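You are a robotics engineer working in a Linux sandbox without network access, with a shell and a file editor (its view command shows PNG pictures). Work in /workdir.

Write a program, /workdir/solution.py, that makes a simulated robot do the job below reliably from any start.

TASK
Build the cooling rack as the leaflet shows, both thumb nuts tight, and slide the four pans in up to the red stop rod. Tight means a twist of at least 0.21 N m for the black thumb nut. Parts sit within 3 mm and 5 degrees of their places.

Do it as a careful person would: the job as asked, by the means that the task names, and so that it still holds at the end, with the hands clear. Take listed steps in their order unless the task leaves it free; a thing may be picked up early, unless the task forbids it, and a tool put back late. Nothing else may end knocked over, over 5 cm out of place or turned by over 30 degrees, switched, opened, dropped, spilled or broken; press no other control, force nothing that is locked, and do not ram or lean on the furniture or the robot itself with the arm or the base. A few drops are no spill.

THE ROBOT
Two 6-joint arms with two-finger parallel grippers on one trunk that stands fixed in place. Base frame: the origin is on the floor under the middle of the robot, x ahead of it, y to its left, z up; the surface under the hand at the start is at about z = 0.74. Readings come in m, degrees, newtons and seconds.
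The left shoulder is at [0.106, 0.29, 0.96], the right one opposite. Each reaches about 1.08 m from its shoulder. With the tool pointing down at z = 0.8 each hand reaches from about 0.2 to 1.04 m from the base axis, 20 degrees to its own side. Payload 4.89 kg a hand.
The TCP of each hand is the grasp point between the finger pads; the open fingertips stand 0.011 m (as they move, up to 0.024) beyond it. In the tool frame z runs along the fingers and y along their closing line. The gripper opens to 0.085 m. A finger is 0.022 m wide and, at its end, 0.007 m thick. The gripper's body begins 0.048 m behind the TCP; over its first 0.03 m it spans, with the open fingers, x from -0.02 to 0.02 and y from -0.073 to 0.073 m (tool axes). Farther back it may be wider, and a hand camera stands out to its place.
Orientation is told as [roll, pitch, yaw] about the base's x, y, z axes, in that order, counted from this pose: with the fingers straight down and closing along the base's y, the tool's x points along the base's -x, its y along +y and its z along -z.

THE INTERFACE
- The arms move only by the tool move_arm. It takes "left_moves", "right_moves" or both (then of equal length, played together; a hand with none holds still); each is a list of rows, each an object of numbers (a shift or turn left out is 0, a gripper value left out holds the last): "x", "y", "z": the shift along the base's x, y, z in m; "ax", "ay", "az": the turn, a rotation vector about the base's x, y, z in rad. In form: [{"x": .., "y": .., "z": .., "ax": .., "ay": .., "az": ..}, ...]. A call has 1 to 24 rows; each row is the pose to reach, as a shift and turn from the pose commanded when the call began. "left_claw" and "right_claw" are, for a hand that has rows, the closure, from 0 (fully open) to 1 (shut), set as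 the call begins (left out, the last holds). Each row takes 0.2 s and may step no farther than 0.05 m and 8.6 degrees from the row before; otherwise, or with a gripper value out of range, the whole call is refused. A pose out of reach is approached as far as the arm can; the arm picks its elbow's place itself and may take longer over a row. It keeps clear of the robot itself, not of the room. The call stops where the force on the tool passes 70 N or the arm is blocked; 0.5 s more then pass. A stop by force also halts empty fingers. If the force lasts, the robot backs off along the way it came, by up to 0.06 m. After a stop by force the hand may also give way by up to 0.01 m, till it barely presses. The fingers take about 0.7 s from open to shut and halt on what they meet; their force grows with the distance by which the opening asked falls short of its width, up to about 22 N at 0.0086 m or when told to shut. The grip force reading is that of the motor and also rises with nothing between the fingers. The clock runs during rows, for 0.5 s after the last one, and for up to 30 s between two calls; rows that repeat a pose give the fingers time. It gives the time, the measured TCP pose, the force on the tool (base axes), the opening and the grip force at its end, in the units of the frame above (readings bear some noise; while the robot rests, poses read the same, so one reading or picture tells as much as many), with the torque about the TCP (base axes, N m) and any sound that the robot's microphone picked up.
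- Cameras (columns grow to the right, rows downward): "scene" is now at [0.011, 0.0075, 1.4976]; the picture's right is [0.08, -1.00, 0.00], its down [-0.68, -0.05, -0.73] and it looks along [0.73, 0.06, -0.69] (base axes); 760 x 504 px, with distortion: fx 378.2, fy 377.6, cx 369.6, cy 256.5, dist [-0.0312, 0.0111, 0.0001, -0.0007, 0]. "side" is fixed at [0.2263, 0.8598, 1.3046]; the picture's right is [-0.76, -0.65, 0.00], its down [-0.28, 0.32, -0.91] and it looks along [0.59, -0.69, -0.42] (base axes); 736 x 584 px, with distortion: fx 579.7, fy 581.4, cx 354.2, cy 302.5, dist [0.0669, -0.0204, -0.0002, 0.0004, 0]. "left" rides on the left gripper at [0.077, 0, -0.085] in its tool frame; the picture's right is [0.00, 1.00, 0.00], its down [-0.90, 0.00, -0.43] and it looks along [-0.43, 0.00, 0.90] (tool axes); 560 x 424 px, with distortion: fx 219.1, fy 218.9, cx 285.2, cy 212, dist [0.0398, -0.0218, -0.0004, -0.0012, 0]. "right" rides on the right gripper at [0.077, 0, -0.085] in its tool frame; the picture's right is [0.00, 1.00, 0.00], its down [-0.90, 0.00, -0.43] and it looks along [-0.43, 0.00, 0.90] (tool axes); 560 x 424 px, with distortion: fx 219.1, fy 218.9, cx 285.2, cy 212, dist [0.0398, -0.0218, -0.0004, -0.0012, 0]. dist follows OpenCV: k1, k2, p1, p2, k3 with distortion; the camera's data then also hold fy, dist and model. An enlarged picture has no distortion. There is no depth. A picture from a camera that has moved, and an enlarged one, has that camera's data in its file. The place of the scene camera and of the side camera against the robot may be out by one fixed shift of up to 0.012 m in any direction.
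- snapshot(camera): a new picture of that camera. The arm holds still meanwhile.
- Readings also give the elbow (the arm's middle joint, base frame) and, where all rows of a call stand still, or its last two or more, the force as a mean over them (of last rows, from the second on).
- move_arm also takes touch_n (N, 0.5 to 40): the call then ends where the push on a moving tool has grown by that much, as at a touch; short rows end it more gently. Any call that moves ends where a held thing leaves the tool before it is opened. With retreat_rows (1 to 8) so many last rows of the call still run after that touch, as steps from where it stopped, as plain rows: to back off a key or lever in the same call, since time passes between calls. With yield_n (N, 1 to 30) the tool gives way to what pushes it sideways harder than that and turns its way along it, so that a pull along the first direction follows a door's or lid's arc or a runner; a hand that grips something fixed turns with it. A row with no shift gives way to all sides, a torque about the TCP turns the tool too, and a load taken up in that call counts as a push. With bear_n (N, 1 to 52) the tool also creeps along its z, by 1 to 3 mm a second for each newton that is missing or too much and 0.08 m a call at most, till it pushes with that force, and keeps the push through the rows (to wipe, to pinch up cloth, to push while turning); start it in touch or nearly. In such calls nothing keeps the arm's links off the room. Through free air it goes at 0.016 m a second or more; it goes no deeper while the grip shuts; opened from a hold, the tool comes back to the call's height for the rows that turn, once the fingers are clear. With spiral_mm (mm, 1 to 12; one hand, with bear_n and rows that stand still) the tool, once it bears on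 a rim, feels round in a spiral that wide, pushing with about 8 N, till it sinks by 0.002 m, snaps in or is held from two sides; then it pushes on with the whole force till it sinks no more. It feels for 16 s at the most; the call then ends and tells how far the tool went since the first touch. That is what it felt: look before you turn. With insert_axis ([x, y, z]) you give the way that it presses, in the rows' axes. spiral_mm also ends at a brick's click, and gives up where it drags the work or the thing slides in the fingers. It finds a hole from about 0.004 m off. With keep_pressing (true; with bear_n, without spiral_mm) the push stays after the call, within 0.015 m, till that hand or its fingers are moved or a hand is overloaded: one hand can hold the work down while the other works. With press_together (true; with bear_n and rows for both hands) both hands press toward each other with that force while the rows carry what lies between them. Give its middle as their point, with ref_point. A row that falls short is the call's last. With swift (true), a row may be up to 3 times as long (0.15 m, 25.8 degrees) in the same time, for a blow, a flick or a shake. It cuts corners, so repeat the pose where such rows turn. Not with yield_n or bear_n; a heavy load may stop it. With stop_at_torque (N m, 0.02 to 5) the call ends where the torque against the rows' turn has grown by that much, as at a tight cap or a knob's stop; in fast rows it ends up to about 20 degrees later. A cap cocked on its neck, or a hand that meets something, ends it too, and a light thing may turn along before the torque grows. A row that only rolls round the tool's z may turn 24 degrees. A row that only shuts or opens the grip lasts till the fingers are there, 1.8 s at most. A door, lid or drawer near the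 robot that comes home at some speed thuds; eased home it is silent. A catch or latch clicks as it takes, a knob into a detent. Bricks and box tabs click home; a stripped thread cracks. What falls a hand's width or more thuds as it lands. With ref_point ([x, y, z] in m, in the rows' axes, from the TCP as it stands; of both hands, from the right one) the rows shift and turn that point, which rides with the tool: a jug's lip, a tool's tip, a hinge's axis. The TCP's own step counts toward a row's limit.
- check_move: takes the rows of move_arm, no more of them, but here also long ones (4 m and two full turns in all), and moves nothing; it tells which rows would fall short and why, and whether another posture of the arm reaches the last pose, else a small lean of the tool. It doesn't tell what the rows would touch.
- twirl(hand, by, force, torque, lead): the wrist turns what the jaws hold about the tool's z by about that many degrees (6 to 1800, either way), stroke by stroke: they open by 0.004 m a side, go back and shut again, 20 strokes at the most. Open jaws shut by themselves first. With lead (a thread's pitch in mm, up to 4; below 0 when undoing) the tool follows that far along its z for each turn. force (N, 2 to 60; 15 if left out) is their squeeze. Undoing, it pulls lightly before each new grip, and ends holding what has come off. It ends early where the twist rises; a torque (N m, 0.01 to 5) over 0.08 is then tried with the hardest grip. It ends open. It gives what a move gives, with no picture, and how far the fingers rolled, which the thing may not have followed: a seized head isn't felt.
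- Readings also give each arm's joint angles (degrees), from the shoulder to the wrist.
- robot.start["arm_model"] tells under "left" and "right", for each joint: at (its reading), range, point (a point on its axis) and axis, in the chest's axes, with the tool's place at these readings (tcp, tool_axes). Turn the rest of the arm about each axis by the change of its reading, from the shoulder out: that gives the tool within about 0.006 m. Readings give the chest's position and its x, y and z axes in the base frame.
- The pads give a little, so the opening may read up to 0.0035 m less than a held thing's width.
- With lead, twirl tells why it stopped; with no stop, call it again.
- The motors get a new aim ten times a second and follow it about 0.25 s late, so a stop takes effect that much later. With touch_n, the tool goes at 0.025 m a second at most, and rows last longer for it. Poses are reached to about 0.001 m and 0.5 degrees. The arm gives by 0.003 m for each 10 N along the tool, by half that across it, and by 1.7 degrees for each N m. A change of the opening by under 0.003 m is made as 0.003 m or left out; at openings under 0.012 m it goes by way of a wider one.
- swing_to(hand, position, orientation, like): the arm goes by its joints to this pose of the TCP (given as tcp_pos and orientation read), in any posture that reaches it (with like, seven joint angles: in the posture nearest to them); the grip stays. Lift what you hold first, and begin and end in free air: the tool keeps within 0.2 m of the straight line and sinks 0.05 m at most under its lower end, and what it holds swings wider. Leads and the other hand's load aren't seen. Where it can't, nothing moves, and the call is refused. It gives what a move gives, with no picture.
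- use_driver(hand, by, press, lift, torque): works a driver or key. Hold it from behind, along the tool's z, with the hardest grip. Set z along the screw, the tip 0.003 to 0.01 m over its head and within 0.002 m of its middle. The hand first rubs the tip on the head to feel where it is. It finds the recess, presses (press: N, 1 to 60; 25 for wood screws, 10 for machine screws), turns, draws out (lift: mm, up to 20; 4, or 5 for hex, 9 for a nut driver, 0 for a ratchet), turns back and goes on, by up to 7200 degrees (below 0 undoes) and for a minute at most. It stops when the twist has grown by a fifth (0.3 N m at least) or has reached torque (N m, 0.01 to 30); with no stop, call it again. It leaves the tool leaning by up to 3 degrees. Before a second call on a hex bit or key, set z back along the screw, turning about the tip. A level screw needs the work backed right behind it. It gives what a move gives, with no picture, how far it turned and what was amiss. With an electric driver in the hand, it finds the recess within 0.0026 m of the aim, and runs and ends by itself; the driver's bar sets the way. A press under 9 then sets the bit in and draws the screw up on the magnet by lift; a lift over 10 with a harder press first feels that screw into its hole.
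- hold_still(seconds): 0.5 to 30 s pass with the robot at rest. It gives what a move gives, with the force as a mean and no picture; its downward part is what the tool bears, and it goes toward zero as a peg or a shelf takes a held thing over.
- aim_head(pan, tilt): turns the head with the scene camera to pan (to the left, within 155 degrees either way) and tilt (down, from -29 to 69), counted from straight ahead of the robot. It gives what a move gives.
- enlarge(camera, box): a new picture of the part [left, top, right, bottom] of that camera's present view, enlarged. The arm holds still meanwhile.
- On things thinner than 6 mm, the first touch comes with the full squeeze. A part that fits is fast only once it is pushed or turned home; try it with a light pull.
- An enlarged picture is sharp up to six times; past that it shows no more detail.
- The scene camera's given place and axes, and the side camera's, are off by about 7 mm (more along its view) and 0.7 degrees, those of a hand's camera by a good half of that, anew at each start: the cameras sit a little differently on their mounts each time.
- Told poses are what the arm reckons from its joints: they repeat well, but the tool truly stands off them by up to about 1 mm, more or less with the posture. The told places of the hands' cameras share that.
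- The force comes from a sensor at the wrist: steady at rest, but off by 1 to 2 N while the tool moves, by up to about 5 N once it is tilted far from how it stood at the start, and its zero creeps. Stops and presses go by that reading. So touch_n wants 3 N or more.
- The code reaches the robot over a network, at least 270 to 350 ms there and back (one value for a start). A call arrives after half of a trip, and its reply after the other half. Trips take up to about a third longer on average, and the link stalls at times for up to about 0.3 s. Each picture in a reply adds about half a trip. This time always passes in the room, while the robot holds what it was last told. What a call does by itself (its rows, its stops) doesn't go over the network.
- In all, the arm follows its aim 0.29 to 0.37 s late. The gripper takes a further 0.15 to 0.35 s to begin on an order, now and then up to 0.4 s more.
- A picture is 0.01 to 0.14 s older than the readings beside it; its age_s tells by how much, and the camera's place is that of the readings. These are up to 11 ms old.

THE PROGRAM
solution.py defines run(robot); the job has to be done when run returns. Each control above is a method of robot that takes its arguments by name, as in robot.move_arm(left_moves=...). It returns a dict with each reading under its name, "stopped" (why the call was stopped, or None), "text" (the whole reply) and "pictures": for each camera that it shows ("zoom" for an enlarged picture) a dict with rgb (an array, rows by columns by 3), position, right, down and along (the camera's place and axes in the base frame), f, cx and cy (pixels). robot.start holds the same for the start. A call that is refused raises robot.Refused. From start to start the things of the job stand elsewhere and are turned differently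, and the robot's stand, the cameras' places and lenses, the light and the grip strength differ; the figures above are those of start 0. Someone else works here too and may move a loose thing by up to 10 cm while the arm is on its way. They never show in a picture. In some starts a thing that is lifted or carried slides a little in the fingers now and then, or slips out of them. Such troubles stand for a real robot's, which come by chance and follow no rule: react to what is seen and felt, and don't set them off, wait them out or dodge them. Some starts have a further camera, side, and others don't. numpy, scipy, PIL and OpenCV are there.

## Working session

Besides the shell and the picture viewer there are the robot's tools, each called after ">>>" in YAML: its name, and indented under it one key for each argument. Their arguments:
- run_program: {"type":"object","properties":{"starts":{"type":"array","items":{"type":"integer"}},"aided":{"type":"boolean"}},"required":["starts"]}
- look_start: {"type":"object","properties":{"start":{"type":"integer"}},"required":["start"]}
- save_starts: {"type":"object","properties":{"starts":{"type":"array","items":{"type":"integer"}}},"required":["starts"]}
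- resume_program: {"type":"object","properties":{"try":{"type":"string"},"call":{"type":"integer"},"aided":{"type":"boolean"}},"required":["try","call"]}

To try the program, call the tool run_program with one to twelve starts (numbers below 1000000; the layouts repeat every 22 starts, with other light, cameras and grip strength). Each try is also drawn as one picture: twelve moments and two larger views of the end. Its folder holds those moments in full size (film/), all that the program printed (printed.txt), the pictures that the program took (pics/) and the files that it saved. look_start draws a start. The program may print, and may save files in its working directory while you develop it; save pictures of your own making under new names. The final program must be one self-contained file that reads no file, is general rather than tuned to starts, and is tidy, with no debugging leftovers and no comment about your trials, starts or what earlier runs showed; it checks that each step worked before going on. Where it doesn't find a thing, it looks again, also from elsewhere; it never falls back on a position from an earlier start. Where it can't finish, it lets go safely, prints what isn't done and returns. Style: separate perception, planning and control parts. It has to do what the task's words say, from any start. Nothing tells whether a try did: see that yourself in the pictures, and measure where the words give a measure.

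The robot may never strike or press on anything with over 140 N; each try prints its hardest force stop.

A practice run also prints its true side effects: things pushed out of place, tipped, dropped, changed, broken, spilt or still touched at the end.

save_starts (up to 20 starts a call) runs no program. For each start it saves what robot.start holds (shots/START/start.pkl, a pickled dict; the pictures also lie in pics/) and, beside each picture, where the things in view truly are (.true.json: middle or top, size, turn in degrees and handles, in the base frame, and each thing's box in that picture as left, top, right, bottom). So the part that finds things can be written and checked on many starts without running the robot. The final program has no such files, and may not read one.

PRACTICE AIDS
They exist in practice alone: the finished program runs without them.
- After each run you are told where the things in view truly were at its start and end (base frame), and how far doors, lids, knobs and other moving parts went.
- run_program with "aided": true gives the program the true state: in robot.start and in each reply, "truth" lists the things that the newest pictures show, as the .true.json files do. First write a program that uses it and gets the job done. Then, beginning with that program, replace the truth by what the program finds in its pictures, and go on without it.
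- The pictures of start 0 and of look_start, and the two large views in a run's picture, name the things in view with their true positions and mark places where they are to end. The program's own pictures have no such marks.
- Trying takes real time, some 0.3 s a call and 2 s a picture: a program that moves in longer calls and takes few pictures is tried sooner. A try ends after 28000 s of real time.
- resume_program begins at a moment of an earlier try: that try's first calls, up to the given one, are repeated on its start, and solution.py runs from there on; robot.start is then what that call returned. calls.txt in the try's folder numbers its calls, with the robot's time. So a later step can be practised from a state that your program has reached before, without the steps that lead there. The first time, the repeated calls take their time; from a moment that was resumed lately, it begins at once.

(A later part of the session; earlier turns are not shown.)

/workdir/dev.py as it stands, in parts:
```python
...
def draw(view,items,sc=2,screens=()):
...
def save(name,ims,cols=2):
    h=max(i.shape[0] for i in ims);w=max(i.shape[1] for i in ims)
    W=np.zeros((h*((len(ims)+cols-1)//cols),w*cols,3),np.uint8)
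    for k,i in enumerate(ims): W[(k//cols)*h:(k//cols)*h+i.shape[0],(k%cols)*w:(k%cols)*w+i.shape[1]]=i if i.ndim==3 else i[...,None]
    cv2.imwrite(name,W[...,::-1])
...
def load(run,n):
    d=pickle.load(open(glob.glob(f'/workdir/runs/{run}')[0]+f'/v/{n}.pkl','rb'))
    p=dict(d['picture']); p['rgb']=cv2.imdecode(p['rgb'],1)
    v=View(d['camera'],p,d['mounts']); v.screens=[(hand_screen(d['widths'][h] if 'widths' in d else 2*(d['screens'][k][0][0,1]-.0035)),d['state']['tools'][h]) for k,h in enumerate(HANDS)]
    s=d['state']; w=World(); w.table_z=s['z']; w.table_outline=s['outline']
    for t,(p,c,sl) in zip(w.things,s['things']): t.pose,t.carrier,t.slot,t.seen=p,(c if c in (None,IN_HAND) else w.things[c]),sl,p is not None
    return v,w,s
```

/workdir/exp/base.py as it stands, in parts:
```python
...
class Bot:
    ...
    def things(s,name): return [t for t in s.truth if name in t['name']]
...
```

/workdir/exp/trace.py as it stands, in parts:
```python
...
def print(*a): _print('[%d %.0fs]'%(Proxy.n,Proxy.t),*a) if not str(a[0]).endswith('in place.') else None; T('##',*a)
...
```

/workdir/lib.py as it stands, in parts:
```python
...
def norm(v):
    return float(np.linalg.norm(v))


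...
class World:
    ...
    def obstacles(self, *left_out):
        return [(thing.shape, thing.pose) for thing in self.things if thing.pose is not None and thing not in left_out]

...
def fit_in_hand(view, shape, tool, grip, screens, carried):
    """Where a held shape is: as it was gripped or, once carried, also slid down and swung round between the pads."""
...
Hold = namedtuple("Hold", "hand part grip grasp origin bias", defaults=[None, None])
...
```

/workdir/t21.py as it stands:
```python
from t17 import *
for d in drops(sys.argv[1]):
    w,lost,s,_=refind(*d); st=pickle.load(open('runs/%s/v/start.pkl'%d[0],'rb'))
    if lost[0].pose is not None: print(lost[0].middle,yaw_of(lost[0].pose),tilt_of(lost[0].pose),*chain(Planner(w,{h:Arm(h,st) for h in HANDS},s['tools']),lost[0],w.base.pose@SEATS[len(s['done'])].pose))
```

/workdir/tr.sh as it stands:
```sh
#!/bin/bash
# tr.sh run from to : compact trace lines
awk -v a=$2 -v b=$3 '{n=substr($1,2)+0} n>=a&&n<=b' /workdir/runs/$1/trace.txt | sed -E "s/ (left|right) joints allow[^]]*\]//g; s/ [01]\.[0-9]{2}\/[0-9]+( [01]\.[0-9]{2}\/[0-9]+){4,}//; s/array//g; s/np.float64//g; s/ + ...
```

```bash
cd /workdir && cat src/01*.py
```

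```text
# ======================================================================================
# Models, part 1: the kit's parts and their places in the rack
# ======================================================================================

def spokes(count):
    angles = np.arange(count) * 2 * math.pi / count
    return np.column_stack([np.cos(angles), np.sin(angles), np.zeros(count)])


def box_corners(box):
    return np.array(list(itertools.product(*np.transpose(box))))


def extent(shape, *poses):
    """The corners of a shape's bounds at each of the poses."""
    return np.vstack([apply(pose, box_corners(shape.bounds)) for pose in poses])


def box_distance(box, points):
    """Distance of points from a box (low and high corner); below zero inside it."""
    outside = np.array([np.maximum(box[0, k] - points[..., k], points[..., k] - box[1, k]) for k in range(3)])
    return np.sqrt(np.sum(np.maximum(outside, 0) ** 2, axis=0)) + np.minimum(outside.max(axis=0), 0)


class Shape:
    """Edges and hulls to look for in a picture, blocks that hide what lies behind them, solids to keep clear of."""

    def __init__(self, spacing=0.004):
        self.spacing = spacing
        self.points, self.tangents = np.zeros((0, 3)), np.zeros((0, 3))
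        self.blocks, self.solids, self.hulls, self.posts = [], [], [], []

    def _add(self, points, tangents):
        self.points = np.vstack([self.points, points])
        self.tangents = np.vstack([self.tangents, np.broadcast_to(tangents, points.shape)])
        return self

    def _spread(self, length):
        count = max(1, round(length / self.spacing))
        return (np.arange(count)[:, None] + 0.5) / count

    def line(self, a, b):
        a, b = np.array(a, float), np.array(b, float)
        return self._add(a + self._spread(norm(b - a)) * (b - a), unit(b - a))

    def loop(self, corners, z):
        for a, b in zip(corners, np.roll(corners, 1, axis=0)):
            self.line((*a, z), (*b, z))
        return self

    def circle(self, x, y, z, radius, count=20):
        return self._add((x, y, z) + radius * spokes(count), np.cross(Z, spokes(count)))

    def solid(self, xs, ys, zs):
        self.solids.append(np.sort([xs, ys, zs], axis=1).T)
        self.hulls.append(box_corners(self.solids[-1]))
        return self

    def block(self, xs, ys, zs):
        self.blocks.append(self.solid(xs, ys, zs).solids[-1])
        return self

    def box(self, xs, ys, zs, lower_edges=True):
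        corners = [(xs[0], ys[0]), (xs[1], ys[0]), (xs[1], ys[1]), (xs[0], ys[1])]
        self.loop(corners, zs[1])
        if lower_edges:
            self.loop(corners, zs[0])
        for corner in corners:
            self.line((*corner, zs[0]), (*corner, zs[1]))
        return self.block(xs, ys, zs)

    def drum(self, x, y, zs, radius):
        """An upright cylinder, of which no edges are looked for."""
        angles = np.radians((10, 27, 45, 63, 80) if radius > 0.01 else (45,))
        for dx, dy in 0.99 * radius * np.column_stack([np.cos(angles), np.sin(angles)]):
            self.blocks.append(np.array([(x - dx, y - dy, zs[0]), (x + dx, y + dy, zs[1])]))
        self.solids.append(np.array([(x - radius, y - radius, zs[0]), (x + radius, y + radius, zs[1])]))
        self.hulls.append(np.vstack([(x, y, z) + radius * spokes(12) for z in zs]))
        return self

    def post(self, x, y, zs, radius):
        """An upright cylinder, of which the two flanks show."""
        self.posts.append(((x, y, zs[0]) + self._spread(zs[1] - zs[0]) * (zs[1] - zs[0]) * Z, radius))
        return self.drum(x, y, zs, radius)

    def include(self, other, pose):
        """Adds another shape, which stands upright and square in this one's axes."""
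        self.posts += [(apply(pose, axis), radius) for axis, radius in other.posts]
        self.blocks += [np.sort(apply(pose, box), axis=0) for box in other.blocks]
        self.solids += [np.sort(apply(pose, box), axis=0) for box in other.solids]
        self.hulls += [apply(pose, hull) for hull in other.hulls]
        return self._add(apply(pose, other.points), other.tangents @ pose[:3, :3].T)

    @cached_property
    def bounds(self):
        corners = np.vstack(self.solids)
        return np.array([corners.min(axis=0), corners.max(axis=0)])

    @property
    def middle(self):
        return self.bounds.mean(axis=0)

    @cached_property
    def skin(self):
        """Points spread thinly over the solids."""
        points = np.vstack([list(itertools.product(*(np.linspace(a, b, 2 + int((b - a) / 0.02)) for a, b in box.T)))
                            for box in self.solids])
        return points[np.unique(np.floor(points / 0.008), axis=0, return_index=True)[1]]

    def edges(self, eye):
        """Points and directions of all edges, as seen from an eye in the shape's own axes."""
        points, tangents = [self.points], [self.tangents]
        for axis, radius in self.posts:
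            aside = radius * unit(np.cross(Z, eye - axis[0]))
            points += [axis + aside, axis - aside]
            tangents.append(np.tile(Z, (2 * len(axis), 1)))
        return np.vstack(points), np.vstack(tangents)

    def hides(self, pose, eye, points):
        """Which of the points this shape, standing at the pose, hides from the eye."""
        back = inverse(pose)
        points = np.ascontiguousarray(apply(back, points).T)
        rays = apply(back, eye)[:, None] - points
        rays = 1 / np.where(np.abs(rays) < 1e-9, 1e-9, rays)

        def pierced(box):
            a, b = (box[0, :, None] + 1e-4 - points) * rays, (box[1, :, None] - 1e-4 - points) * rays
            enter, leave = np.minimum(a, b).max(axis=0), np.maximum(a, b).min(axis=0)
            return (enter < leave) & (leave > 0) & (enter < 1)

        hidden = pierced(self.bounds)
        return np.any([pierced(box) for box in self.blocks], axis=0) if hidden.any() else hidden

    def distance(self, pose, points, reach):
        """How far the points are from the solids; beyond `reach` it is only a lower bound."""
        points = apply(inverse(pose), points)
        distances = box_distance(self.bounds, points)
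        near = distances < reach
        if near.any():
            distances[near] = np.min([box_distance(box, points[near]) for box in self.solids], axis=0)
        return distances


TABLE_HEIGHT = 0.74
BASE_HEIGHT, HOLDER_HEIGHT = 0.020, 0.022
PEG_LENGTH, PEG_RADIUS = 0.015, 0.0045
FRAME_TOP, STUD_TOP = 0.185, 0.205
LEDGE_TOPS = [0.030 + 0.038 * level for level in range(4)]
ROD_TOP, ROD_RADIUS = 0.168, 0.00587
BAR_PLATE, BAR_TOP = 0.008, 0.028
NUT_HEIGHT, NUT_RADIUS = 0.014, 0.01413
THREAD_LENGTH, THREAD_PITCH = 0.007, 0.0012
PAN_HEIGHT = 0.020
LEAFLET_HALF, LEAFLET_TOP = 0.213, np.array([0.151, 0.0, 0.264])


def rounded_corners(half_x, half_y, radius):
    signs = [(1, 1), (-1, 1), (-1, -1), (1, -1)]
    return [(sx * (half_x - radius) + radius * math.cos(angle), sy * (half_y - radius) + radius * math.sin(angle))
            for k, (sx, sy) in enumerate(signs) for angle in (k + np.arange(4) / 3) * math.pi / 2]


def base_shape():
    """Origin in the middle of the top face; the rod's hole lies toward +x."""
    shape = Shape().box((-0.082, 0.082), (-0.125, 0.125), (-BASE_HEIGHT, 0), lower_edges=False)
    for x, y in [(-0.06, 0.1), (-0.06, -0.1), (0.04, 0.1), (0.04, -0.1), (0.063, 0.0)]:
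        shape.circle(x, y, 0, 0.005)
    return shape


def frame_shape():
    """Origin under the foot plate, midway between the pegs; the ledges point toward -y."""
    shape = Shape().box((-0.065, 0.065), (-0.022, 0.012), (0, 0.004))
    shape.box((-0.0548, 0.0548), (-0.0058, 0.0058), (0.1733, FRAME_TOP)).post(0, 0, (FRAME_TOP, STUD_TOP), 0.0028)
    for x in (-0.05, 0.05):
        shape.block((x - 0.0049, x + 0.0049), (-0.0049, 0.0049), (0.004, 0.1733))
        shape.drum(x, 0, (-PEG_LENGTH, 0), PEG_RADIUS)
        for dx, dy in itertools.product((-0.0049, 0.0049), repeat=2):
            shape.line((x + dx, dy, 0.004), (x + dx, dy, 0.1733))
    for z in LEDGE_TOPS:
        shape.box((-0.065, 0.065), (-0.0242, -0.0025), (z - 0.0025, z))
        shape.box((-0.045, 0.045), (-0.005, -0.0025), (z, z + 0.012), lower_edges=False)
    return shape


def rod_shape():
    """Origin under the collar."""
    shape = Shape().post(0, 0, (0.004, ROD_TOP), ROD_RADIUS)
    shape.circle(0, 0, 0.004, 0.013, 40).circle(0, 0, ROD_TOP, ROD_RADIUS, 32)
    return shape.drum(0, 0, (0, 0.004), 0.013).drum(0, 0, (-PEG_LENGTH, 0), PEG_RADIUS)


def bar_shape():
    """Origin in the middle of the underside; the bar runs along y."""
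    shape = Shape().box((-0.014, 0.014), (-0.116, 0.116), (0, BAR_PLATE))
    shape.block((-0.008, 0.008), (-0.045, 0.045), (BAR_PLATE, BAR_TOP))
    return shape.circle(0, 0.1, BAR_PLATE, 0.0037).circle(0, -0.1, BAR_PLATE, 0.0037)


def nut_shape():
    """Origin in the middle of the boss on its underside."""
    shape = Shape(0.0015).post(0, 0, (0.003, NUT_HEIGHT), NUT_RADIUS).drum(0, 0, (0, 0.003), 0.007)
    for z, radius, count in ((NUT_HEIGHT, NUT_RADIUS, 48), (NUT_HEIGHT, 0.0033, 24),
                             (0.003, NUT_RADIUS, 48), (0, 0.007, 32), (0, 0.0033, 24)):
        shape.circle(0, 0, z, radius, count)
    return shape


def pan_shape():
    """Origin in the middle of the underside; the long sides run along y."""
    shape = Shape().loop(rounded_corners(0.065, 0.092, 0.020), PAN_HEIGHT)
    shape.loop(rounded_corners(0.059, 0.086, 0.016), PAN_HEIGHT).loop(rounded_corners(0.051, 0.078, 0.012), 0.0018)
    for side in (-1, 1):
        shape.block((side * 0.059, side * 0.062), (-0.084, 0.084), (0, PAN_HEIGHT))
        shape.block((-0.057, 0.057), (side * 0.086, side * 0.089), (0, PAN_HEIGHT))
        shape.solid((side * 0.059, side * 0.065), (-0.08, 0.08), (0.017, PAN_HEIGHT))
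        shape.solid((-0.053, 0.053), (side * 0.086, side * 0.092), (0.017, PAN_HEIGHT))
    return shape.block((-0.057, 0.057), (-0.084, 0.084), (0, 0.0018))


def holder_shape():
    """Origin in the middle of the top face; the rod's end lies toward -x."""
    return Shape().box((-0.11, 0.11), (-0.055, 0.055), (-HOLDER_HEIGHT, 0), lower_edges=False)


def leaflet_shape():
    """Origin in the middle of the lower edge; the sheet leans back toward +x."""
    shape, aside = Shape(0.01), LEAFLET_HALF * Y
    corners = [aside, -aside, LEAFLET_TOP - aside, LEAFLET_TOP + aside]
    for a, b in zip(corners, np.roll(corners, 1, axis=0)):
        shape.line(a, b)
    depth, _, height = LEAFLET_TOP
    for k in range(12):
        shape.solid((depth * k / 12, depth), (-LEAFLET_HALF, LEAFLET_HALF), (0, height * (k + 1) / 12))
    return shape.block((depth * 0.95, depth), (0.01 - LEAFLET_HALF, LEAFLET_HALF - 0.01), (0, height * 0.9))


SHAPES = {"base": base_shape(), "frame": frame_shape(), "rod": rod_shape(), "bar": bar_shape(), "nut": nut_shape(),
          "pan": pan_shape(), "holder": holder_shape(), "leaflet": leaflet_shape()}

# The bodies of the nut and the bar look alike both ways up, but one face is plain and the other bears a boss or a
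# handle. `flip` swaps the faces; in a picture, the plain one is smoother than `roughest`.
PlainFace = namedtuple("PlainFace", "flip normal points roughest")
PLAIN_FACES = {
    "nut": PlainFace(shift(z=NUT_HEIGHT + 0.003) @ turn(Y, 180), Z,
                     np.vstack([radius * spokes(36) for radius in np.linspace(0.0055, 0.0105, 11)]) + NUT_HEIGHT * Z,
                     0.3),
    "bar": PlainFace(shift(z=BAR_PLATE) @ turn(Y, 180), -Z,
                     np.array([(x, y, 0) for x in np.linspace(-0.011, 0.011, 23) for y in np.linspace(-0.06, 0.06, 31)]),
                     0.045)}

Seat = namedtuple("Seat", "name kind colour pose")

# The leaflet's steps in their order; the poses are in the base's axes.
SEATS = [Seat("right side frame", "frame", "dark", shift(-0.01, -0.1) @ turn(Z, 180)),
         Seat("left side frame", "frame", "dark", shift(-0.01, 0.1)),
         Seat("stop rod", "rod", "red", shift(0.063)),
         Seat("top bar", "bar", "wood", shift(-0.01, 0, FRAME_TOP)),
         Seat("right thumb nut", "nut", "dark", shift(-0.01, -0.1, FRAME_TOP + BAR_PLATE)),
         Seat("left thumb nut", "nut", "dark", shift(-0.01, 0.1, FRAME_TOP + BAR_PLATE)),
         Seat("lower black pan", "pan", "dark", shift(-0.0088, 0, LEDGE_TOPS[0])),
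         Seat("lower silver pan", "pan", "pale", shift(-0.0088, 0, LEDGE_TOPS[1])),
         Seat("upper black pan", "pan", "dark", shift(-0.0088, 0, LEDGE_TOPS[2])),
         Seat("upper silver pan", "pan", "pale", shift(-0.0088, 0, LEDGE_TOPS[3]))]

HOLDER_SLOTS = {"frame": [shift(0.035, -0.03), shift(0.035, 0.03)], "rod": [shift(-0.085, -0.005)]}
IN_HAND = "in hand"


class Thing:
    """Something on the table. Its pose is None while it is not known; `hints` are then poses worth a look.

    A part's `carrier` is the holder or the base, in which it then has a `slot`, or IN_HAND, or None if it is loose.
    """

    def __init__(self, kind, colour):
        self.kind, self.colour, self.shape = kind, colour, SHAPES[kind]
        self.pose, self.seen, self.hints = None, False, []
        self.carrier, self.slot = None, None

    @property
    def middle(self):
        return apply(self.pose, self.shape.middle)


class World:
    """All that is known about the table and the things on it."""

    def __init__(self):
        self.table_z, self.table_outline = TABLE_HEIGHT, None
        self.base, self.holder, self.leaflet = Thing("base", "blue"), Thing("holder", "wood"), Thing("leaflet", "pale")
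        self.parts = [Thing(seat.kind, seat.colour) for seat in SEATS]
        self.things = [self.leaflet, self.base, self.holder, *self.parts]
        for kind, slots in HOLDER_SLOTS.items():
            for part, slot in zip((part for part in self.parts if part.kind == kind), slots):
                part.carrier, part.slot = self.holder, slot

    def riders(self, carrier):
        return [part for part in self.parts if part.carrier is carrier]

    def spare_parts(self, seat):
        """The parts that would suit the seat and are not in the rack yet."""
        return [part for part in self.parts
                if part.carrier is not self.base and (part.kind, part.colour) == (seat.kind, seat.colour)]

    def obstacles(self, *left_out):
        return [(thing.shape, thing.pose) for thing in self.things if thing.pose is not None and thing not in left_out]

    def surroundings(self, thing):
        return self.obstacles(thing, *self.riders(thing))

    def whole_shape(self, thing):
        """A thing and all that stands on it, as one shape."""
        shape = Shape().include(thing.shape, np.eye(4))
        for part in self.riders(thing):
            shape.include(part.shape, part.slot)
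        return shape

    def put(self, thing, pose, seen=True):
        thing.pose, thing.seen = pose, seen and pose is not None
        for part in self.riders(thing):
            self.put(part, None if pose is None else pose @ part.slot, seen)

    def lose(self, part, *hints):
        part.carrier, part.hints = None, list(hints)
        self.put(part, None)

    def ground(self, points, left_out):
        """The height of the table, or of the low things on it, under each point."""
        heights = np.full(len(points), self.table_z)
        for shape, pose in self.obstacles(left_out):
            flat = apply(inverse(pose), points)[:, :2]
            for low, high in shape.solids:
                if tilt_of(pose) < 10 and pose[2, 3] + high[2] < self.table_z + 0.035:
                    over = np.all((flat > low[:2]) & (flat < high[:2]), axis=1)
                    heights[over] = np.maximum(heights[over], pose[2, 3] + high[2])
        return heights

    def play_round(self, part, pose):
        """How far the part would be, at the pose, from the table and from everything else; below zero inside them."""
        points = apply(pose, part.shape.edges(X)[0])
        lowest = min(apply(pose, hull)[:, 2].min() for hull in part.shape.hulls)
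        return min([lowest - self.table_z] + [shape.distance(at, points, 0.03).min() for shape, at in self.obstacles(part)])

    def from_edge(self, point):
        """How far a point lies inside the table's outline."""
        return cv2.pointPolygonTest(self.table_outline, (float(point[0]), float(point[1])), True)
```

```bash
cd /workdir && cat t17.py t16.py; ./tr.sh 020_start35 185 215 | head -50; time python t21.py 020_start35
```

```text
from t16 import *
def chain(P,part,goal):
    out=[];hold=None;t=time.time()
    for leg in range(6):
        plan=P.next_leg(part,goal,hold)
        if plan is None: out.append('FAIL'); break
        pick,put,taker=plan[1]; out.append('%s%d>%s(t%.0f)'%(put.hand[0],put.index,put.station.kind,tilt_of(put.station.pose)))
        if put.station.kind=='seat': break
        part.pose=put.station.pose@put.twin; hold=None
        if put.station.kind=='air': part.pose=put.station.pose@taker.twin; hold=Hold(taker.hand,part,inverse(taker.grasp.pose),taker.grasp)
    return out+['%.0fs'%(time.time()-t)]
if __name__=='__main__':
  D={(r,n):s for r,n,s in drops('016_*')}
  for run,n,seat in [('016_start15',148,4),('016_start16',109,3),('016_start14',177,5),('016_start13',140,4)]:
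    w,lost,s,_=refind(run,n,D[run,n],False); st=pickle.load(open('runs/%s/v/start.pkl'%run,'rb'))
    print(run,*chain(Planner(w,{h:Arm(h,st) for h in HANDS},s['tools']),lost[0],w.base.pose@SEATS[seat].pose))
from dev import *
import re,sys
def refind(run,n,step,verbose=True):
    have=sorted(int(f.split('/')[-1][:-4]) for f in glob.glob('runs/%s/v/[0-9]*.pkl'%run))
    after=[k for k in have if k>n]; e=[load(run,k)[0] for k in [k for k in have if k>step][:2]]
    while load(run,after[0])[0].camera!='scene': after.pop(0)
    v1,w,s=load(run,after[0]); v2=load(run,after[1])[0]; Z_=[]
    for k in after[2:]:
        v=load(run,k)[0]
        if v.camera!='scene' or v.focal[0]<1.2*v1.focal[0]: break
        Z_.append(v)
    def zoom(p): return max(Z_+[v1,v2],key=lambda v:v.shows(v.project(p)).mean()>0.9)
    lost=[p for p in w.parts if p.pose is None]; t=time.time(); log=[]
    S=Survey(w,[v1,v2],False,e,zoom); f=S.fit_fallen
    def ff(v,p,g,sg):
        r=f(v,p,g,sg); log.append('%s t%.0f m%.2f'%((apply(r[1],p.shape.bounds.mean(axis=0))*1000).astype(int),tilt_of(r[1]),r[0])); return r
    S.fit_fallen=ff; S.update()
    if verbose: print(run[-7:],n,[p.kind for p in lost],'%.0fs'%(time.time()-t),*log,flush=True)
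    return w,lost,s,zoom
def drops(runs):
    for r in sorted(glob.glob('runs/'+runs)):
        seat=None
        for l in open(r+'/trace.txt'):
            if '=====' in l and l.split('=====')[1]!=seat: seat=l.split('=====')[1]; step=int(l[1:].split()[0])
            if 'slipped out' in l: yield r[5:],int(l[1:].split()[0]),step
if __name__=='__main__':
    for d in drops(sys.argv[1]): refind(*d)
[185 439s] rack_in [ 1.6 0.1 -0. -0. 0.1 -0.2] 0.82/365
[185 439s] misfit (nut ([-1.9 0.3 -0.1 -0.3 -0.2 0.3])) 0.96/111 0.82/365
[185 439s] ## The right thumb nut is tight at 0.36 N m.
[185 439s] ===== left thumb nut
[186 444s] mv r 18 [0.3992 -0.7602 1.0] [-0.1 -0.1 0.1] F [0.4 0.0 -0.8] M [-0.02 0.07 -0.01] w 0.04 0.0
[188 444s] survey le[1119 -396 868] ba[870 -49 749] ho[763 405 749] nu[ 767 -555 746] pa[ 675 -252 749] pa[685 107 749] pa[933 202 749] pa[ 890 -286 749]
[188 444s] next_leg ((4.5) right 2 seat) 
[189 449s] mv r 10 [0.7429 -0.5487 0.8232] [-0.2 -22.0 -15.0] F [-1.1 -0.3 -0.5] M [0.03 -0.2 0.03] w 0.04 0.0
[190 449s] locate (nut ([1.1 0.8 0.5 0.2 0.1 0.4])) 0.93/111
[191 453s] mv r 6 {touch_n: 6} [0.7657 -0.5544 0.7675] [0.3 -21.8 -14.7] F [-0.7 -0.7 -0.5] M [0.1 -0.16 0.05] w 0.04 0.1
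[192 454s] mv r 1 [0.7657 -0.5544 0.7676] [0.3 -21.9 -14.7] F [-0.4 -0.8 -0.3] M [0.11 -0.14 0.04] w 0.026 40.1
[193 454s] regard (nut toolframe ([-0.4 0.1 -0.2 0.1 0.2 -0. ]) ([-0.5 0.  0.7]) 1.00) 0.93/72
[194 457s] mv r 6 [0.7655 -0.5545 0.8028] [0.3 -21.9 -14.7] F [-1.5 -0.5 -0.8] M [0.07 -0.25 0.03] w 0.026 39.7
[195 460s] mv r 17 [0.7478 -0.2574 0.8025] [0.1 -22.0 4.6] F [-0.5 -0.3 -1.5] M [0.08 -0.16 -0.01] w 0.0 32.3 stopped in row 11: the held thing left the tool; the commanded pose is now the m
[196 462s] mv r 1 [0.7478 -0.2574 0.8026] [0.3 -22.0 4.6] F [-0.9 -1.1 -0.9] M [0.18 -0.18 0.03] w 0.04 0.1
[197 464s] mv r 6 [0.7251 -0.2593 0.8579] [0.3 -22.0 4.6] F [-0.2 0.0 -1.4] M [0.04 -0.13 -0.02] w 0.04 0.1
[197 464s] install raised [0.84/1767 0.97/184 0.94/113 0.95/375 0.97/375 0.81/371 0.97/371 0.93/111 0.93/72]
[197 464s] ## Trying again: the nut slipped out of the fingers.
[197 464s] ===== left thumb nut
[198 468s] mv r 14 [0.3999 -0.7602 1.0005] [0.0 -0.4 0.0] F [0.3 0.0 -0.9] M [0.0 0.03 0.01] w 0.04 0.0
[201 468s] fit_fallen (nut 20 ([ 812 -336 745]) tilt 0 merit 0.73)
[201 468s] survey le[1119 -396 868] ba[870 -49 749] ho[763 405 749] nu[ 812 -336 745] pa[ 675 -252 749] pa[685 107 749] pa[933 202 749] pa[ 890 -286 749]
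[201 468s] next_leg ((8.3) right 2 seat) 
[202 478s] mv r 15 [0.8131 -0.3101 0.8222] [-0.3 -21.8 -89.9] F [-1.0 -0.6 -1.2] M [0.04 -0.19 0.08] w 0.04 0.1
[203 478s] locate (nut ([-0.5 0.6 0.5 0.2 -0.  -2. ])) 0.89/112 0.89/112 0.89/112
[204 482s] mv r 5 {touch_n: 6} [0.8131 -0.3331 0.7686] [0.3 -21.7 -91.6] F [-1.0 0.0 2.8] M [0.14 -0.22 0.09] w 0.04 0.3
[205 488s] mv r 1 [0.8135 -0.3324 0.7698] [0.8 -21.8 -91.8] F [-0.8 -0.6 4.2] M [0.16 -0.6 0.24] w 0.0328 40.2
[206 488s] regard (nut toolframe ([ 0.9 -2.4 0.5 0.5 -0.1 -0.2]) ([-0.5 -0.  0.7]) 0.89) 0.62/93 0.62/111 0.61/93 0.60/111
[207 492s] mv r 6 [0.8134 -0.3339 0.8028] [0.5 -21.9 -91.8] F [-1.0 0.4 0.8] M [-0.04 -0.4 0.13] w 0.0299 39.7
[208 497s] mv r 17 [0.8283 -0.1921 1.0359] [0.2 -22.0 -47.9] F [-0.7 -1.5 -2.9] M [0.06 -0.18 0.1] w 0.0297 39.9
[209 501s] mv r 16 [0.8562 0.0507 1.0066] [0.3 -22.1 29.6] F [-0.7 -0.2 -2.0] M [0.04 -0.2 -0.02] w 0.0297 39.9
[210 501s] regard (nut toolframe ([-1.5 0.9 0.7 -0.7 -2.7 0.3]) ([-0.5 -0.  0.7]) 0.89)
[210 501s] rack_in [ 0.2 1.2 0. -0.1 -0. 0.2] 0.62/65
[211 504s] mv r 1 [0.8553 0.0504 1.0078] [-0.3 -19.2 30.4] F [-0.1 -0.1 -1.4] M [0.0 -0.09 -0.02] w 0.0297 39.9
[212 504s] regard (nut toolframe ([-0.  -0.  0.1 -0.2 -0.1 0.1]) ([-0.5 -0.  0.7]) 0.80)
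[212 504s] rack_in [ 0.1 1.3 -0. -0. -0. 0.2] 0.61/64
[213 506s] mv r 1 {touch_n: 6} [0.8546 0.0507 0.9977] [-0.4 -19.2 30.4] F [-0.1 0.1 -1.9] M [0.0 -0.13 -0.01] w 0.0297 39.4
[214 509s] mv r 8 {touch_n: 4} [0.8555 0.0508 0.9886] [-0.4 -19.3 30.4] F [0.8 0.6 -0.6] M [-0.06 -0.11 -0.02] w 0.0297 39.7 stopped in row 8: the force on the tool changed by as much as was
[215 511s] mv r 3 {touch_n: 11} [0.8557 0.0506 0.9885] [-0.3 -19.3 30.3] F [3.7 1.1 8.2] M [-0.13 -0.33 -0.03] w 0.0297 39.3
start35 197 ['nut'] 4s [ 812 -336  745] t0 m0.73
[ 0.81 -0.34  0.75] 0.22102143112153727 0.039670353384949036 r2>seat(t0) 0s
real	0m4.881s
user	0m8.411s
sys	0m0.131s
```

```bash
cd /workdir && ./tr.sh 020_start32 318 335; echo; ./tr.sh 020_start38 108 125; cat s2.py
```

```text
[318 732s] mv l 1 [0.7948 -0.049 0.819] [22.4 0.2 -89.7] F [0.8 1.2 0.3] M [-0.2 0.13 -0.07] w 0.016 0.0
[319 734s] mv l 6 [0.7716 -0.0497 0.8747] [22.4 0.2 -89.7] F [0.9 1.7 1.0] M [-0.26 0.18 -0.11] w 0.016 0.1
[320 738s] mv l 11 [0.7418 -0.0282 0.9589] [0.2 -49.9 -10.1] F [1.6 2.8 0.0] M [-0.31 0.14 -0.37] w 0.016 0.0
[321 738s] rack_in [-0.7 0.6 -0.1 0. -0. -0.1] 0.83/959
[321 738s] misfit (pan ([ 0.7 0.8 -0.  0.1 -0.  0.2])) 0.91/315 0.92/315 0.83/959
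[321 738s] ## The lower black pan is in place.
[321 738s] ===== lower silver pan
[322 743s] mv l 20 [0.4001 0.7595 0.9998] [-0.4 -0.3 -0.2] F [-0.7 -0.1 0.1] M [-0.01 -0.11 0.01] w 0.016 0.1
[324 743s] survey le[1110 -313 868] ba[870 -49 749] ho[869 405 749] pa[ 891 -288 749] pa[958 202 749] pa[766 194 749]
[324 743s] next_leg ((0.9) right 1 seat) 
[324 743s] next_leg ((0.9) left 0 seat) 
[324 743s] next_leg ((0.9) right 1 seat) 
[325 750s] mv r 15 [0.8712 -0.3765 0.824] [22.5 -0.1 -12.8] F [0.2 0.3 -1.7] M [0.05 -0.03 0.02] w 0.0156 0.0
[326 750s] locate (pan ([ 0.4 -0.1 0.8 0.2 0.  0. ])) 0.99/302
[327 755s] mv r 5 {touch_n: 6} [0.8764 -0.3533 0.7681] [22.5 -0.1 -12.8] F [-0.1 0.7 -0.8] M [-0.04 -0.07 -0.01] w 0.0156 0.0
[328 756s] mv r 1 [0.8764 -0.3535 0.7686] [22.8 -0.2 -12.8] F [-0.4 0.3 -0.5] M [-0.08 -0.13 0.01] w 0.0036 35.8
[329 756s] regard raised [0.52/220 0.52/221 0.56/241 0.54/230]
[329 756s] install raised [0.96/184 0.99/385 0.79/371 0.97/387 0.99/302 0.52/220 0.52/221 0.56/241 0.54/230]
[329 756s] ## Trying again: the pan is not seen in the fingers as it should be.
[329 756s] ===== lower silver pan
[330 759s] mv r 2 [0.8769 -0.3536 0.8038] [22.7 -0.2 -12.8] F [0.3 0.1 -2.0] M [-0.04 -0.02 0.0] w 0.0036 35.4
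[331 759s] regard raised [0.54/229 0.57/245 0.56/246 0.54/226]
[332 761s] mv r 2 {touch_n: 6} [0.8768 -0.3534 0.7889] [22.8 -0.2 -12.8] F [0.2 1.1 -2.1] M [-0.15 -0.06 0.04] w 0.0036 36.2
[333 764s] mv r 11 {touch_n: 4} [0.877 -0.3535 0.7681] [22.8 -0.1 -12.8] F [-0.2 0.3 -1.4] M [-0.07 -0.1 0.0] w 0.0036 35.9
[334 766s] mv r 1 [0.877 -0.3536 0.768] [22.7 -0.1 -12.8] F [0.2 0.1 -0.4] M [0.01 -0.02 0.02] w 0.016 0.0
[335 768s] mv r 6 [0.8714 -0.3761 0.8239] [22.8 -0.1 -12.8] F [-0.1 0.8 -1.6] M [0.0 -0.07 -0.01] w 0.016 0.0

[108 275s] mv r 6 [0.9107 -0.2068 1.0238] [-0.1 -42.0 90.5] F [-0.3 -0.6 0.1] M [0.06 0.0 -0.12] w 0.0359 0.0
[109 275s] rack_in [-0.1 -0.1 0.1 -0. -0.1 0.1] 0.73/773
[109 275s] misfit (bar ([ 0.1 0.8 -0.  0.  0.1 0.4])) 0.94/156 0.73/773
[109 275s] ## The top bar is in place.
[109 275s] ===== right thumb nut
[110 280s] mv r 17 [0.4 -0.7601 0.9995] [-0.2 -0.3 -0.3] F [-0.2 -0.4 -0.4] M [0.06 -0.02 0.0] w 0.0359 0.1
[112 280s] survey le[1167 -413 872] ba[ 920 -150 749] ho[805 315 747] nu[ 892 -600 746] nu[ 795 -719 746] pa[ 764 -395 749] pa[747 93 749] pa[983 95 749] pa[ 968 -418 749]
[112 280s] next_leg ((3.4) right 1 seat) 
[112 280s] next_leg ((3.4) right 1 seat) 
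[112 280s] next_leg ((3.4) right 1 seat) 
[113 287s] mv r 12 [0.8771 -0.5975 0.8254] [-0.1 -15.2 -15.0] F [0.0 0.3 -0.5] M [-0.01 -0.03 0.01] w 0.0402 0.0
[114 287s] locate (nut ([0.3 0.1 0.2 0.1 0.1 1.3])) 0.96/112
[115 292s] mv r 6 {touch_n: 6} [0.8926 -0.5993 0.7674] [0.2 -14.8 -13.8] F [0.1 0.2 -0.4] M [0.0 0.0 0.02] w 0.0402 0.1
[116 294s] mv r 1 [0.8926 -0.5993 0.7675] [0.2 -14.8 -13.8] F [0.2 0.0 -0.6] M [0.01 0.0 0.02] w 0.0 26.3
[117 296s] mv r 1 [0.8928 -0.5993 0.7667] [0.2 -14.8 -13.8] F [0.1 0.1 -0.7] M [0.0 -0.01 0.03] w 0.0402 0.0
[118 298s] mv r 6 [0.8777 -0.5958 0.8251] [0.2 -14.8 -13.8] F [0.1 0.0 -0.6] M [0.03 -0.03 0.02] w 0.0402 0.1
[118 298s] install raised [0.89/1624 0.97/184 0.94/114 0.89/113 0.91/373 0.96/373 0.80/371 0.90/354 0.96/112]
[118 298s] ## Trying again: the fingers did not close on the nut.
[118 298s] ===== right thumb nut
[119 302s] mv r 13 [0.4002 -0.7594 0.9999] [-0.1 -0.2 0.1] F [0.2 0.0 -0.2] M [-0.01 0.04 0.02] w 0.0402 0.1
[122 302s] fit_fallen (nut 1 ([ 890 -602 746]) tilt 0 merit 0.00)
[123 302s] fit_fallen (nut 20 ([ 964 -598 746]) tilt 0 merit 0.75)
[123 302s] survey le[1167 -413 872] ba[ 920 -150 749] ho[805 315 747] nu[ 964 -598 746] nu[ 795 -719 746] pa[ 764 -395 749] pa[747 93 749] pa[983 95 749] pa[ 968 -418 749]
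[123 302s] next_leg ((3.4) right 1 seat) 
[123 302s] next_leg ((3.4) right 1 seat) 
[123 302s] next_leg ((3.4) right 1 seat) 
[124 313s] mv r 14 [0.9491 -0.5952 0.825] [0.0 -14.8 -15.2] F [-0.3 0.0 -0.5] M [0.0 -0.05 0.04] w 0.0402 0.1
[125 313s] locate (nut ([-0.  0.9 0.6 0.1 -0.  1.8])) 0.99/111
import re,glob,sys
for r in sorted(glob.glob('runs/'+sys.argv[1])):
    L=open(r+'/trace.txt').read().split('\n'); out=[]; kind=None
    z=lambda l:1000*float(re.search(r'\[[-\d.]+, [-\d.]+, ([-\d.]+)\]',l)[1])
    for i,l in enumerate(L):
        m=re.search(r"regard \('(\w+)'",l)
        if m: kind=m[1]
        if "'touch_n': 4" in l and kind in sys.argv[2:] and 'rack_in' in L[i-2]:
            top={'nut':16,'rod':19,'frame':19,'bar':24}[kind]
            s=kind[0]+':%.1f'%(top-z(L[i-1])+z(l))
            if "'touch_n': 11" in L[i+1]: s+='>%.1f'%(top-z(L[i-1])+z(L[i+1]))
            m=re.search(r"misfit \('\w+', array\((\[[^]]*\])",' '.join(L[i:i+7]))
            if m: s+=str(eval(m[1])[:3]).replace(' ','')
            out.append(s)
    print(r[-7:],*out)
```

```bash
cd /workdir && cat vw.py; python - <<'E'
from dev import *
v,w,s=load('020_start32',329)
h=s['hold']; p=w.things[h[1]]
f=fit_in_hand(v,p.shape,s['tools'][h[0]],h[2],w.obstacles(p),False); print(f[1:], v.grain)
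v2,w2,s2=load('020_start32',326)
save('pics/a.png',[draw(v,[(p.shape,f.pose)],1.5,w.obstacles(p)),draw(v,[],1.5)])
E
./tr.sh 020_start32 336 350 'regard|locate|##|misfit'; grep -h "regard" runs/02*/trace.txt runs/017*/trace.txt | grep "'pan'" | sed -E "s/.*'(0\.[0-9]+)'\).*/\1/" | sort | head -20 | tr '\n' ' '
```

```text
import sys
from dev import *
run=sys.argv[1]; cols=int(sys.argv[2]); sc=float(sys.argv[3]); ims=[]
for n in sys.argv[4:]:
    r=run
    if ':' in n: r,n=n.split(':')
    v,w,s=load(r,int(n))
    im=(255*np.clip(cv2.resize(v.rgb,None,fx=sc,fy=sc,interpolation=cv2.INTER_AREA)/255.,0,1)**0.75).astype(np.uint8)
    cv2.putText(im,n,(5,20),0,0.6,(255,0,0),2); ims.append(im)
save('pics/a.png',ims,cols)
(0.5347826086956522, 230) 0.9818075895309448
[342 780s] locate (pan ([1.  0.2 0.  0.2 0.  0.1])) 0.99/334
[345 785s] regard (pan toolframe ([-0.5 -0.1 -0.2 -0.2 0.  0. ]) ([ 0.4 -0.3 -0.6]) 1.00) 1.00/220
[348 793s] regard (pan toolframe ([ 0.  -0.1 -0.1 -0.1 -0.  0.1]) ([ 0.4 -0.3 -0.6]) 1.00) 1.00/220
0.89 0.92 0.93 0.93 0.94 0.95 0.95 0.95 0.96 0.96 0.96 0.96 0.97 0.97 0.97 0.97 0.97 0.97 0.97 0.97 
```

View /workdir/pics/a.png

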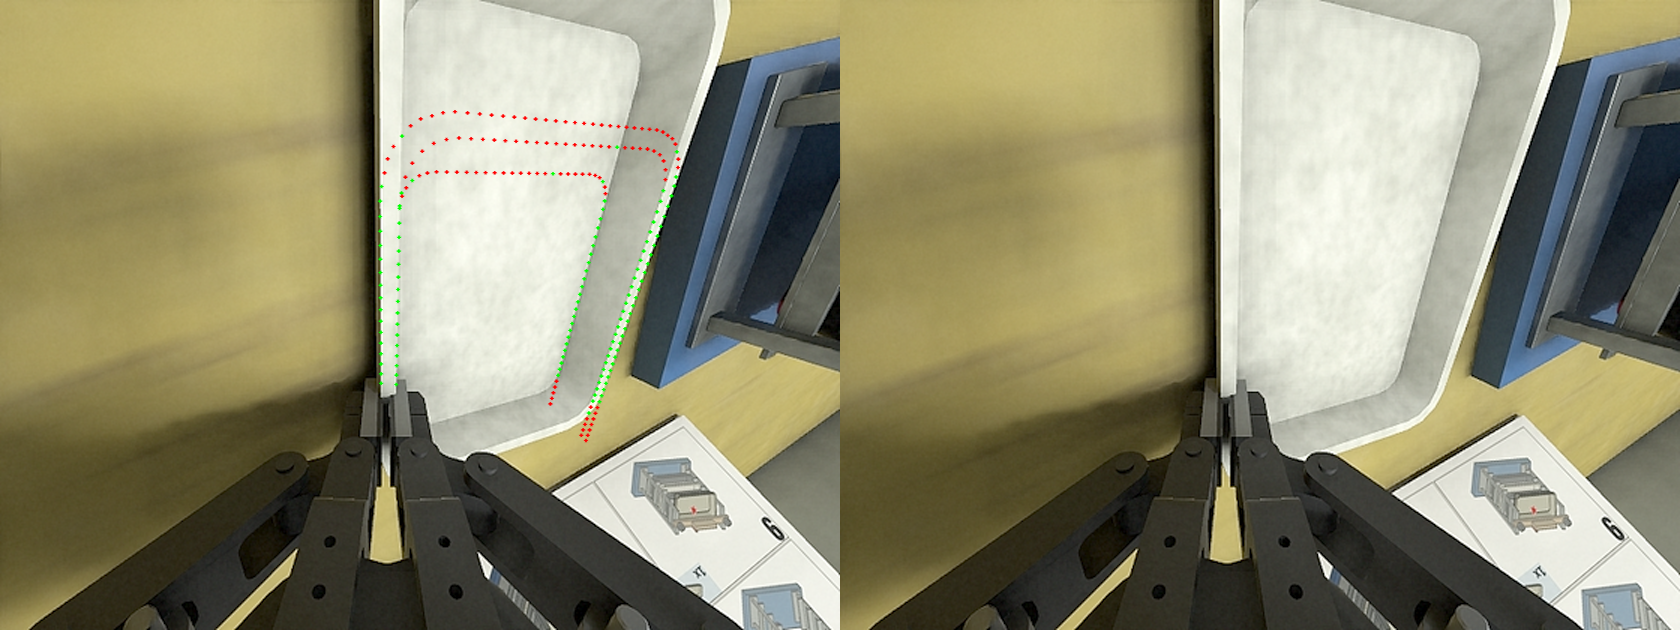

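```bash
cd /workdir
python s2.py '020*' nut; python s2.py '017*' nut; ./tr.sh 020_start30 118 175 'regard|rack_in|touch_n: (4|11)' 150
```

```text
start30 n:9.8>9.8 n:9.7>9.7 n:10.0>10.0 n:9.2>9.2 n:9.7>9.7 n:9.5>9.5 n:10.3>10.3 n:3.7>3.6[-0.0,-0.0,-0.1] n:11.1>7.0[-0.6,-0.4,-0.1]
start31 n:5.5>5.6[-0.6,0.2,-0.3] n:7.2>7.2[-0.8,-0.3,-0.2]
start32 n:10.1>5.7[0.1,0.2,-0.3] n:6.6>6.5[-0.6,-0.4,-0.2]
start33 n:10.0>9.7 n:8.9>8.0 n:9.0>4.0[0.0,0.0,-0.5]
start34 n:6.5>6.4[-0.3,-0.1,-0.3] n:5.6>5.6[-0.1,-0.8,-0.1]
start35 n:5.4>5.3[0.3,-0.1,-0.2] n:6.9>6.8[-0.4,-0.4,-0.3]
start36 n:5.7>5.7[-0.2,0.1,-0.3] n:6.0>6.0[-0.7,-0.4,-0.1]
start37 n:5.3>5.2[-0.2,0.0,-0.3] n:6.0>6.2[0.1,-0.4,-0.2]
start38 n:6.1>6.1[-0.3,-0.8,-0.3] n:6.2>6.2[-0.7,-0.1,-0.2]
start39 n:6.9>6.8[-0.2,0.1,-0.2] n:10.3>5.8[-0.1,-0.5,-0.4]
start40 n:6.2>6.2[0.2,-0.1,-0.4] n:5.9>5.9[-0.7,-0.4,-0.3]
start41 n:5.8>5.9[-0.1,0.0,-0.4] n:6.6>6.6[-0.6,-0.4,-0.3]
start11 n:5.1[0.0,0.6,-1.2] n:10.4 n:10.3 n:9.5[1.3,0.6,-2.0]
start12 n:6.3[-0.0,0.3,-0.6] n:6.6[-0.0,-0.7,-0.1]
start13 n:10.2 n:5.7[0.4,0.3,-0.6] n:6.1[0.1,-0.1,-0.8]
start14 n:6.2[-0.0,0.3,-0.6] n:6.0[-0.4,-0.3,-0.3]
start15 n:5.6[-0.1,0.6,-0.8] n:6.1[0.1,-0.2,-0.5]
start16 n:9.3 n:10.4 n:5.9[0.5,0.3,-0.6] n:6.0[0.1,-0.1,-0.6]
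start17 n:6.2[-0.1,0.5,-0.6] n:5.7[0.1,0.2,-1.0]
start18 n:9.2 n:10.0 n:9.9 n:10.0 n:11.1 n:10.5 n:5.6[0.4,0.2,-1.0] n:5.3[-0.3,-0.1,-0.7]
start19 n:6.3[0.1,0.4,-0.8] n:6.3[-0.3,-0.2,-0.6]
start20 n:6.3[0.1,0.4,-0.9] n:5.5[0.1,-0.1,-0.8]
start21 n:10.2 n:9.1[0.6,0.7,-1.8] n:9.8 n:10.0 n:4.8[1.5,0.4,-2.1] n:9.6 n:9.9 n:6.1[0.4,-0.3,-1.5]
_start8 n:6.9[0.1,0.4,-0.5] n:6.2[-0.7,-0.2,-0.3]
[124 296s] regard (nut toolframe ([ 3.4 0.1 -5.  0.1 3.7 -0. ]) ([ 2.2 -0.  -3.3]) 1.00) 0.86/84
[127 305s] regard (nut toolframe ([-6.1 -0.2 8.  -0.2 -3.8 0. ]) ([ 2.2 -0.  -3.3]) 0.99) 0.97/75
[127 305s] rack_in [ 0.3 0.8 0.5 0.1 0. -0.2] 0.76/576
[129 306s] regard (nut toolframe ([-0.1 -0.  0.1 -0.1 -0.2 0. ]) ([ 2.2 -0.  -3.3]) 0.99) 0.93/75
[129 306s] rack_in [ 0.2 0.7 0.4 0.1 0. -0.2] 0.80/510
[131 311s] mv r 8 {touch_n: 4} [0.8588 -0.1532 0.9924] [-0.1 -15.0 74.7] F [0.4 -0.8 1.5] M [0.11 0.02 0.01] w 0.0272 43.6 stopped in row 8: the force
[132 313s] mv r 5 {touch_n: 11} [0.8587 -0.1529 0.9924] [-0.2 -14.5 74.8] F [0.8 -0.5 1.6] M [0.05 0.09 0.03] w 0.0272 44.7 stopped in row 5: the forc
[134 314s] regard (nut toolframe ([-0. -0. 0. -0. -0. 0.]) ([ 2.2 -0.  -3.3]) 0.99) 0.95/75
[134 314s] rack_in [ 0.3 0.6 0.4 0. 0. -0.2] 0.80/510
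[136 319s] mv r 8 {touch_n: 4} [0.8587 -0.1531 0.9924] [-0.2 -15.0 74.8] F [1.2 0.0 0.7] M [0.02 0.17 0.04] w 0.0272 43.8 stopped in row 8: the force 
[137 321s] mv r 5 {touch_n: 11} [0.8589 -0.153 0.9924] [-0.3 -14.5 74.8] F [1.0 -0.7 1.5] M [0.07 0.14 0.04] w 0.0272 43.2 stopped in row 5: the force
[139 322s] regard (nut toolframe ([ 0.  -0.  -0.  0.  -0.1 -0. ]) ([ 2.2 -0.  -3.3]) 0.99) 0.95/75
[139 322s] rack_in [ 0.1 0.8 0.4 0. 0. -0.2] 0.80/503
[141 327s] mv r 8 {touch_n: 4} [0.8598 -0.1537 0.9924] [-0.3 -14.5 74.8] F [0.7 -1.0 1.6] M [0.11 0.06 0.03] w 0.0272 44.4 stopped in row 8: the force
[142 329s] mv r 5 {touch_n: 11} [0.8598 -0.1533 0.9924] [-0.3 -14.5 74.8] F [0.4 -1.4 1.8] M [0.15 0.07 0.04] w 0.0272 43.6 stopped in row 5: the forc
[144 330s] regard (nut toolframe ([-0. -0. -0. 0. -0. -0.]) ([ 2.2 -0.  -3.3]) 0.99) 0.96/76
[144 330s] rack_in [ 0. 0.7 0.4 0.1 0. -0.2] 0.78/500
[146 334s] mv r 9 {touch_n: 4} [0.859 -0.1523 0.9925] [-0.3 -14.8 75.1] F [0.4 -1.3 1.9] M [0.16 0.05 0.01] w 0.0272 44.2 stopped in row 8: the force 
[147 336s] mv r 5 {touch_n: 11} [0.8589 -0.1519 0.9925] [-0.7 -14.5 74.7] F [0.9 -1.2 0.6] M [0.14 0.09 0.03] w 0.0272 43.9 stopped in row 5: the forc
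[149 338s] regard (nut toolframe ([ 0.  0.  -0.1 0.  -0.  -0. ]) ([ 2.2 -0.  -3.3]) 0.97) 0.97/75
[149 338s] rack_in [ 0. 0.5 0.4 0.1 0. -0.3] 0.86/536
[151 342s] mv r 8 {touch_n: 4} [0.8584 -0.1533 0.9924] [0.1 -14.7 74.9] F [0.5 -0.5 1.3] M [0.07 0.03 0.02] w 0.0272 44.0 stopped in row 8: the force 
[152 344s] mv r 5 {touch_n: 11} [0.8581 -0.1531 0.9924] [-0.2 -14.6 74.6] F [1.1 -1.2 1.5] M [0.13 0.14 0.04] w 0.0272 44.0 stopped in row 5: the forc
[154 346s] regard (nut toolframe ([ 0.  0.  -0.  -0.  -0.1 0. ]) ([ 2.2 -0.  -3.3]) 0.97) 0.96/75
[154 346s] rack_in [ 0.2 0.6 0.4 0. 0. -0.2] 0.85/534
[156 350s] mv r 9 {touch_n: 4} [0.8588 -0.1542 0.9923] [-0.2 -14.5 74.6] F [1.1 -1.5 0.5] M [0.22 0.1 0.04] w 0.0272 42.9 stopped in row 9: the force 
[157 352s] mv r 5 {touch_n: 11} [0.8587 -0.1539 0.9923] [-0.2 -14.5 74.6] F [0.9 -1.7 1.0] M [0.18 0.09 0.04] w 0.0272 43.8 stopped in row 5: the forc
[159 354s] regard (nut toolframe ([-0. 0. -0. -0. -0. 0.]) ([ 2.2 -0.  -3.3]) 0.97) 0.95/75
[159 354s] rack_in [ 0.1 0.7 0.4 0. 0. -0.2] 0.80/494
[161 358s] mv r 8 {touch_n: 4} [0.8608 -0.1531 0.9925] [-0.2 -14.6 74.9] F [1.0 0.1 1.3] M [0.01 0.09 0.02] w 0.0272 43.6 stopped in row 7: the force 
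[162 360s] mv r 5 {touch_n: 11} [0.8607 -0.1529 0.9925] [-0.2 -14.6 74.9] F [0.7 -0.5 2.2] M [0.03 0.09 0.02] w 0.0272 43.9 stopped in row 5: the forc
[164 361s] regard (nut toolframe ([-0. -0. 0. -0. -0. 0.]) ([ 2.2 -0.  -3.3]) 0.97) 0.96/75
[164 361s] rack_in [ 0.2 0.7 0.3 0. -0. -0.2] 0.86/501
[166 366s] mv r 9 {touch_n: 4} [0.8598 -0.1515 0.9864] [-0.1 -14.6 74.9] F [0.7 -0.2 -0.2] M [0.07 0.09 0.03] w 0.0272 43.7
[167 368s] mv r 2 {touch_n: 11} [0.8598 -0.1514 0.9863] [-0.1 -14.6 75.0] F [0.5 0.1 5.9] M [0.02 0.17 0.03] w 0.0272 43.5
[170 372s] rack_in [ 0.1 0.7 0.5 0.1 0. -0.2] 0.89/566
[172 375s] rack_in [ 0.7 0.3 0. 0.2 0. -0.1] 0.98/126
```

```bash
cd /workdir
cat > s3.py <<'E'
import re,glob,sys
import numpy as np
from numpy import array
from collections import defaultdict
D=defaultdict(list)
for r in sorted(sum((glob.glob('runs/'+g) for g in sys.argv[1:]),[])):
    last=None
    for l in open(r+'/trace.txt'):
        m=re.search(r"regard (\('\w+', 'toolframe'.*'\))",l)
        if m:
            k,_,d,b,sh=eval(m[1])
            if last is None or last[0]!=k or any(last[1]!=b):
                D[k].append((-np.sign(b[2])*np.linalg.norm(b),np.linalg.norm(d[:3]),r[5:8]+'_'+r.split('start')[1]+'/'+l[1:].split()[0]))
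            last=k,b
for k,v in D.items():
    b=np.array([x[0] for x in v]); print(k,len(b),np.percentile(b,[0,10,25,50,75,90,100]).round(1),[(round(float(x[0]),1),round(float(x[1]),1),x[2]) for x in v if abs(x[0])>1.9 or x[1]>2.5])
E
python s3.py '017*' '020*'
```

```text
frame 70 [-1.3 -0.9 -0.5 -0.2  0.1  0.7  1.2] []
rod 26 [-2.1 -1.6 -1.  -0.4  0.4  0.6  1.9] [(-2.1, 0.7, '017_19/82'), (1.9, 0.5, '017_8/97'), (-2.0, 1.4, '020_31/87')]
bar 27 [-0.4 -0.   0.1  0.2  0.4  0.7  0.9] []
nut 54 [-1.6 -0.7 -0.2 -0.   0.3  0.5  4. ] [(4.0, 6.0, '020_30/124')]
pan 92 [-0.5 -0.1  0.2  0.5  0.9  1.   1.8] []
```

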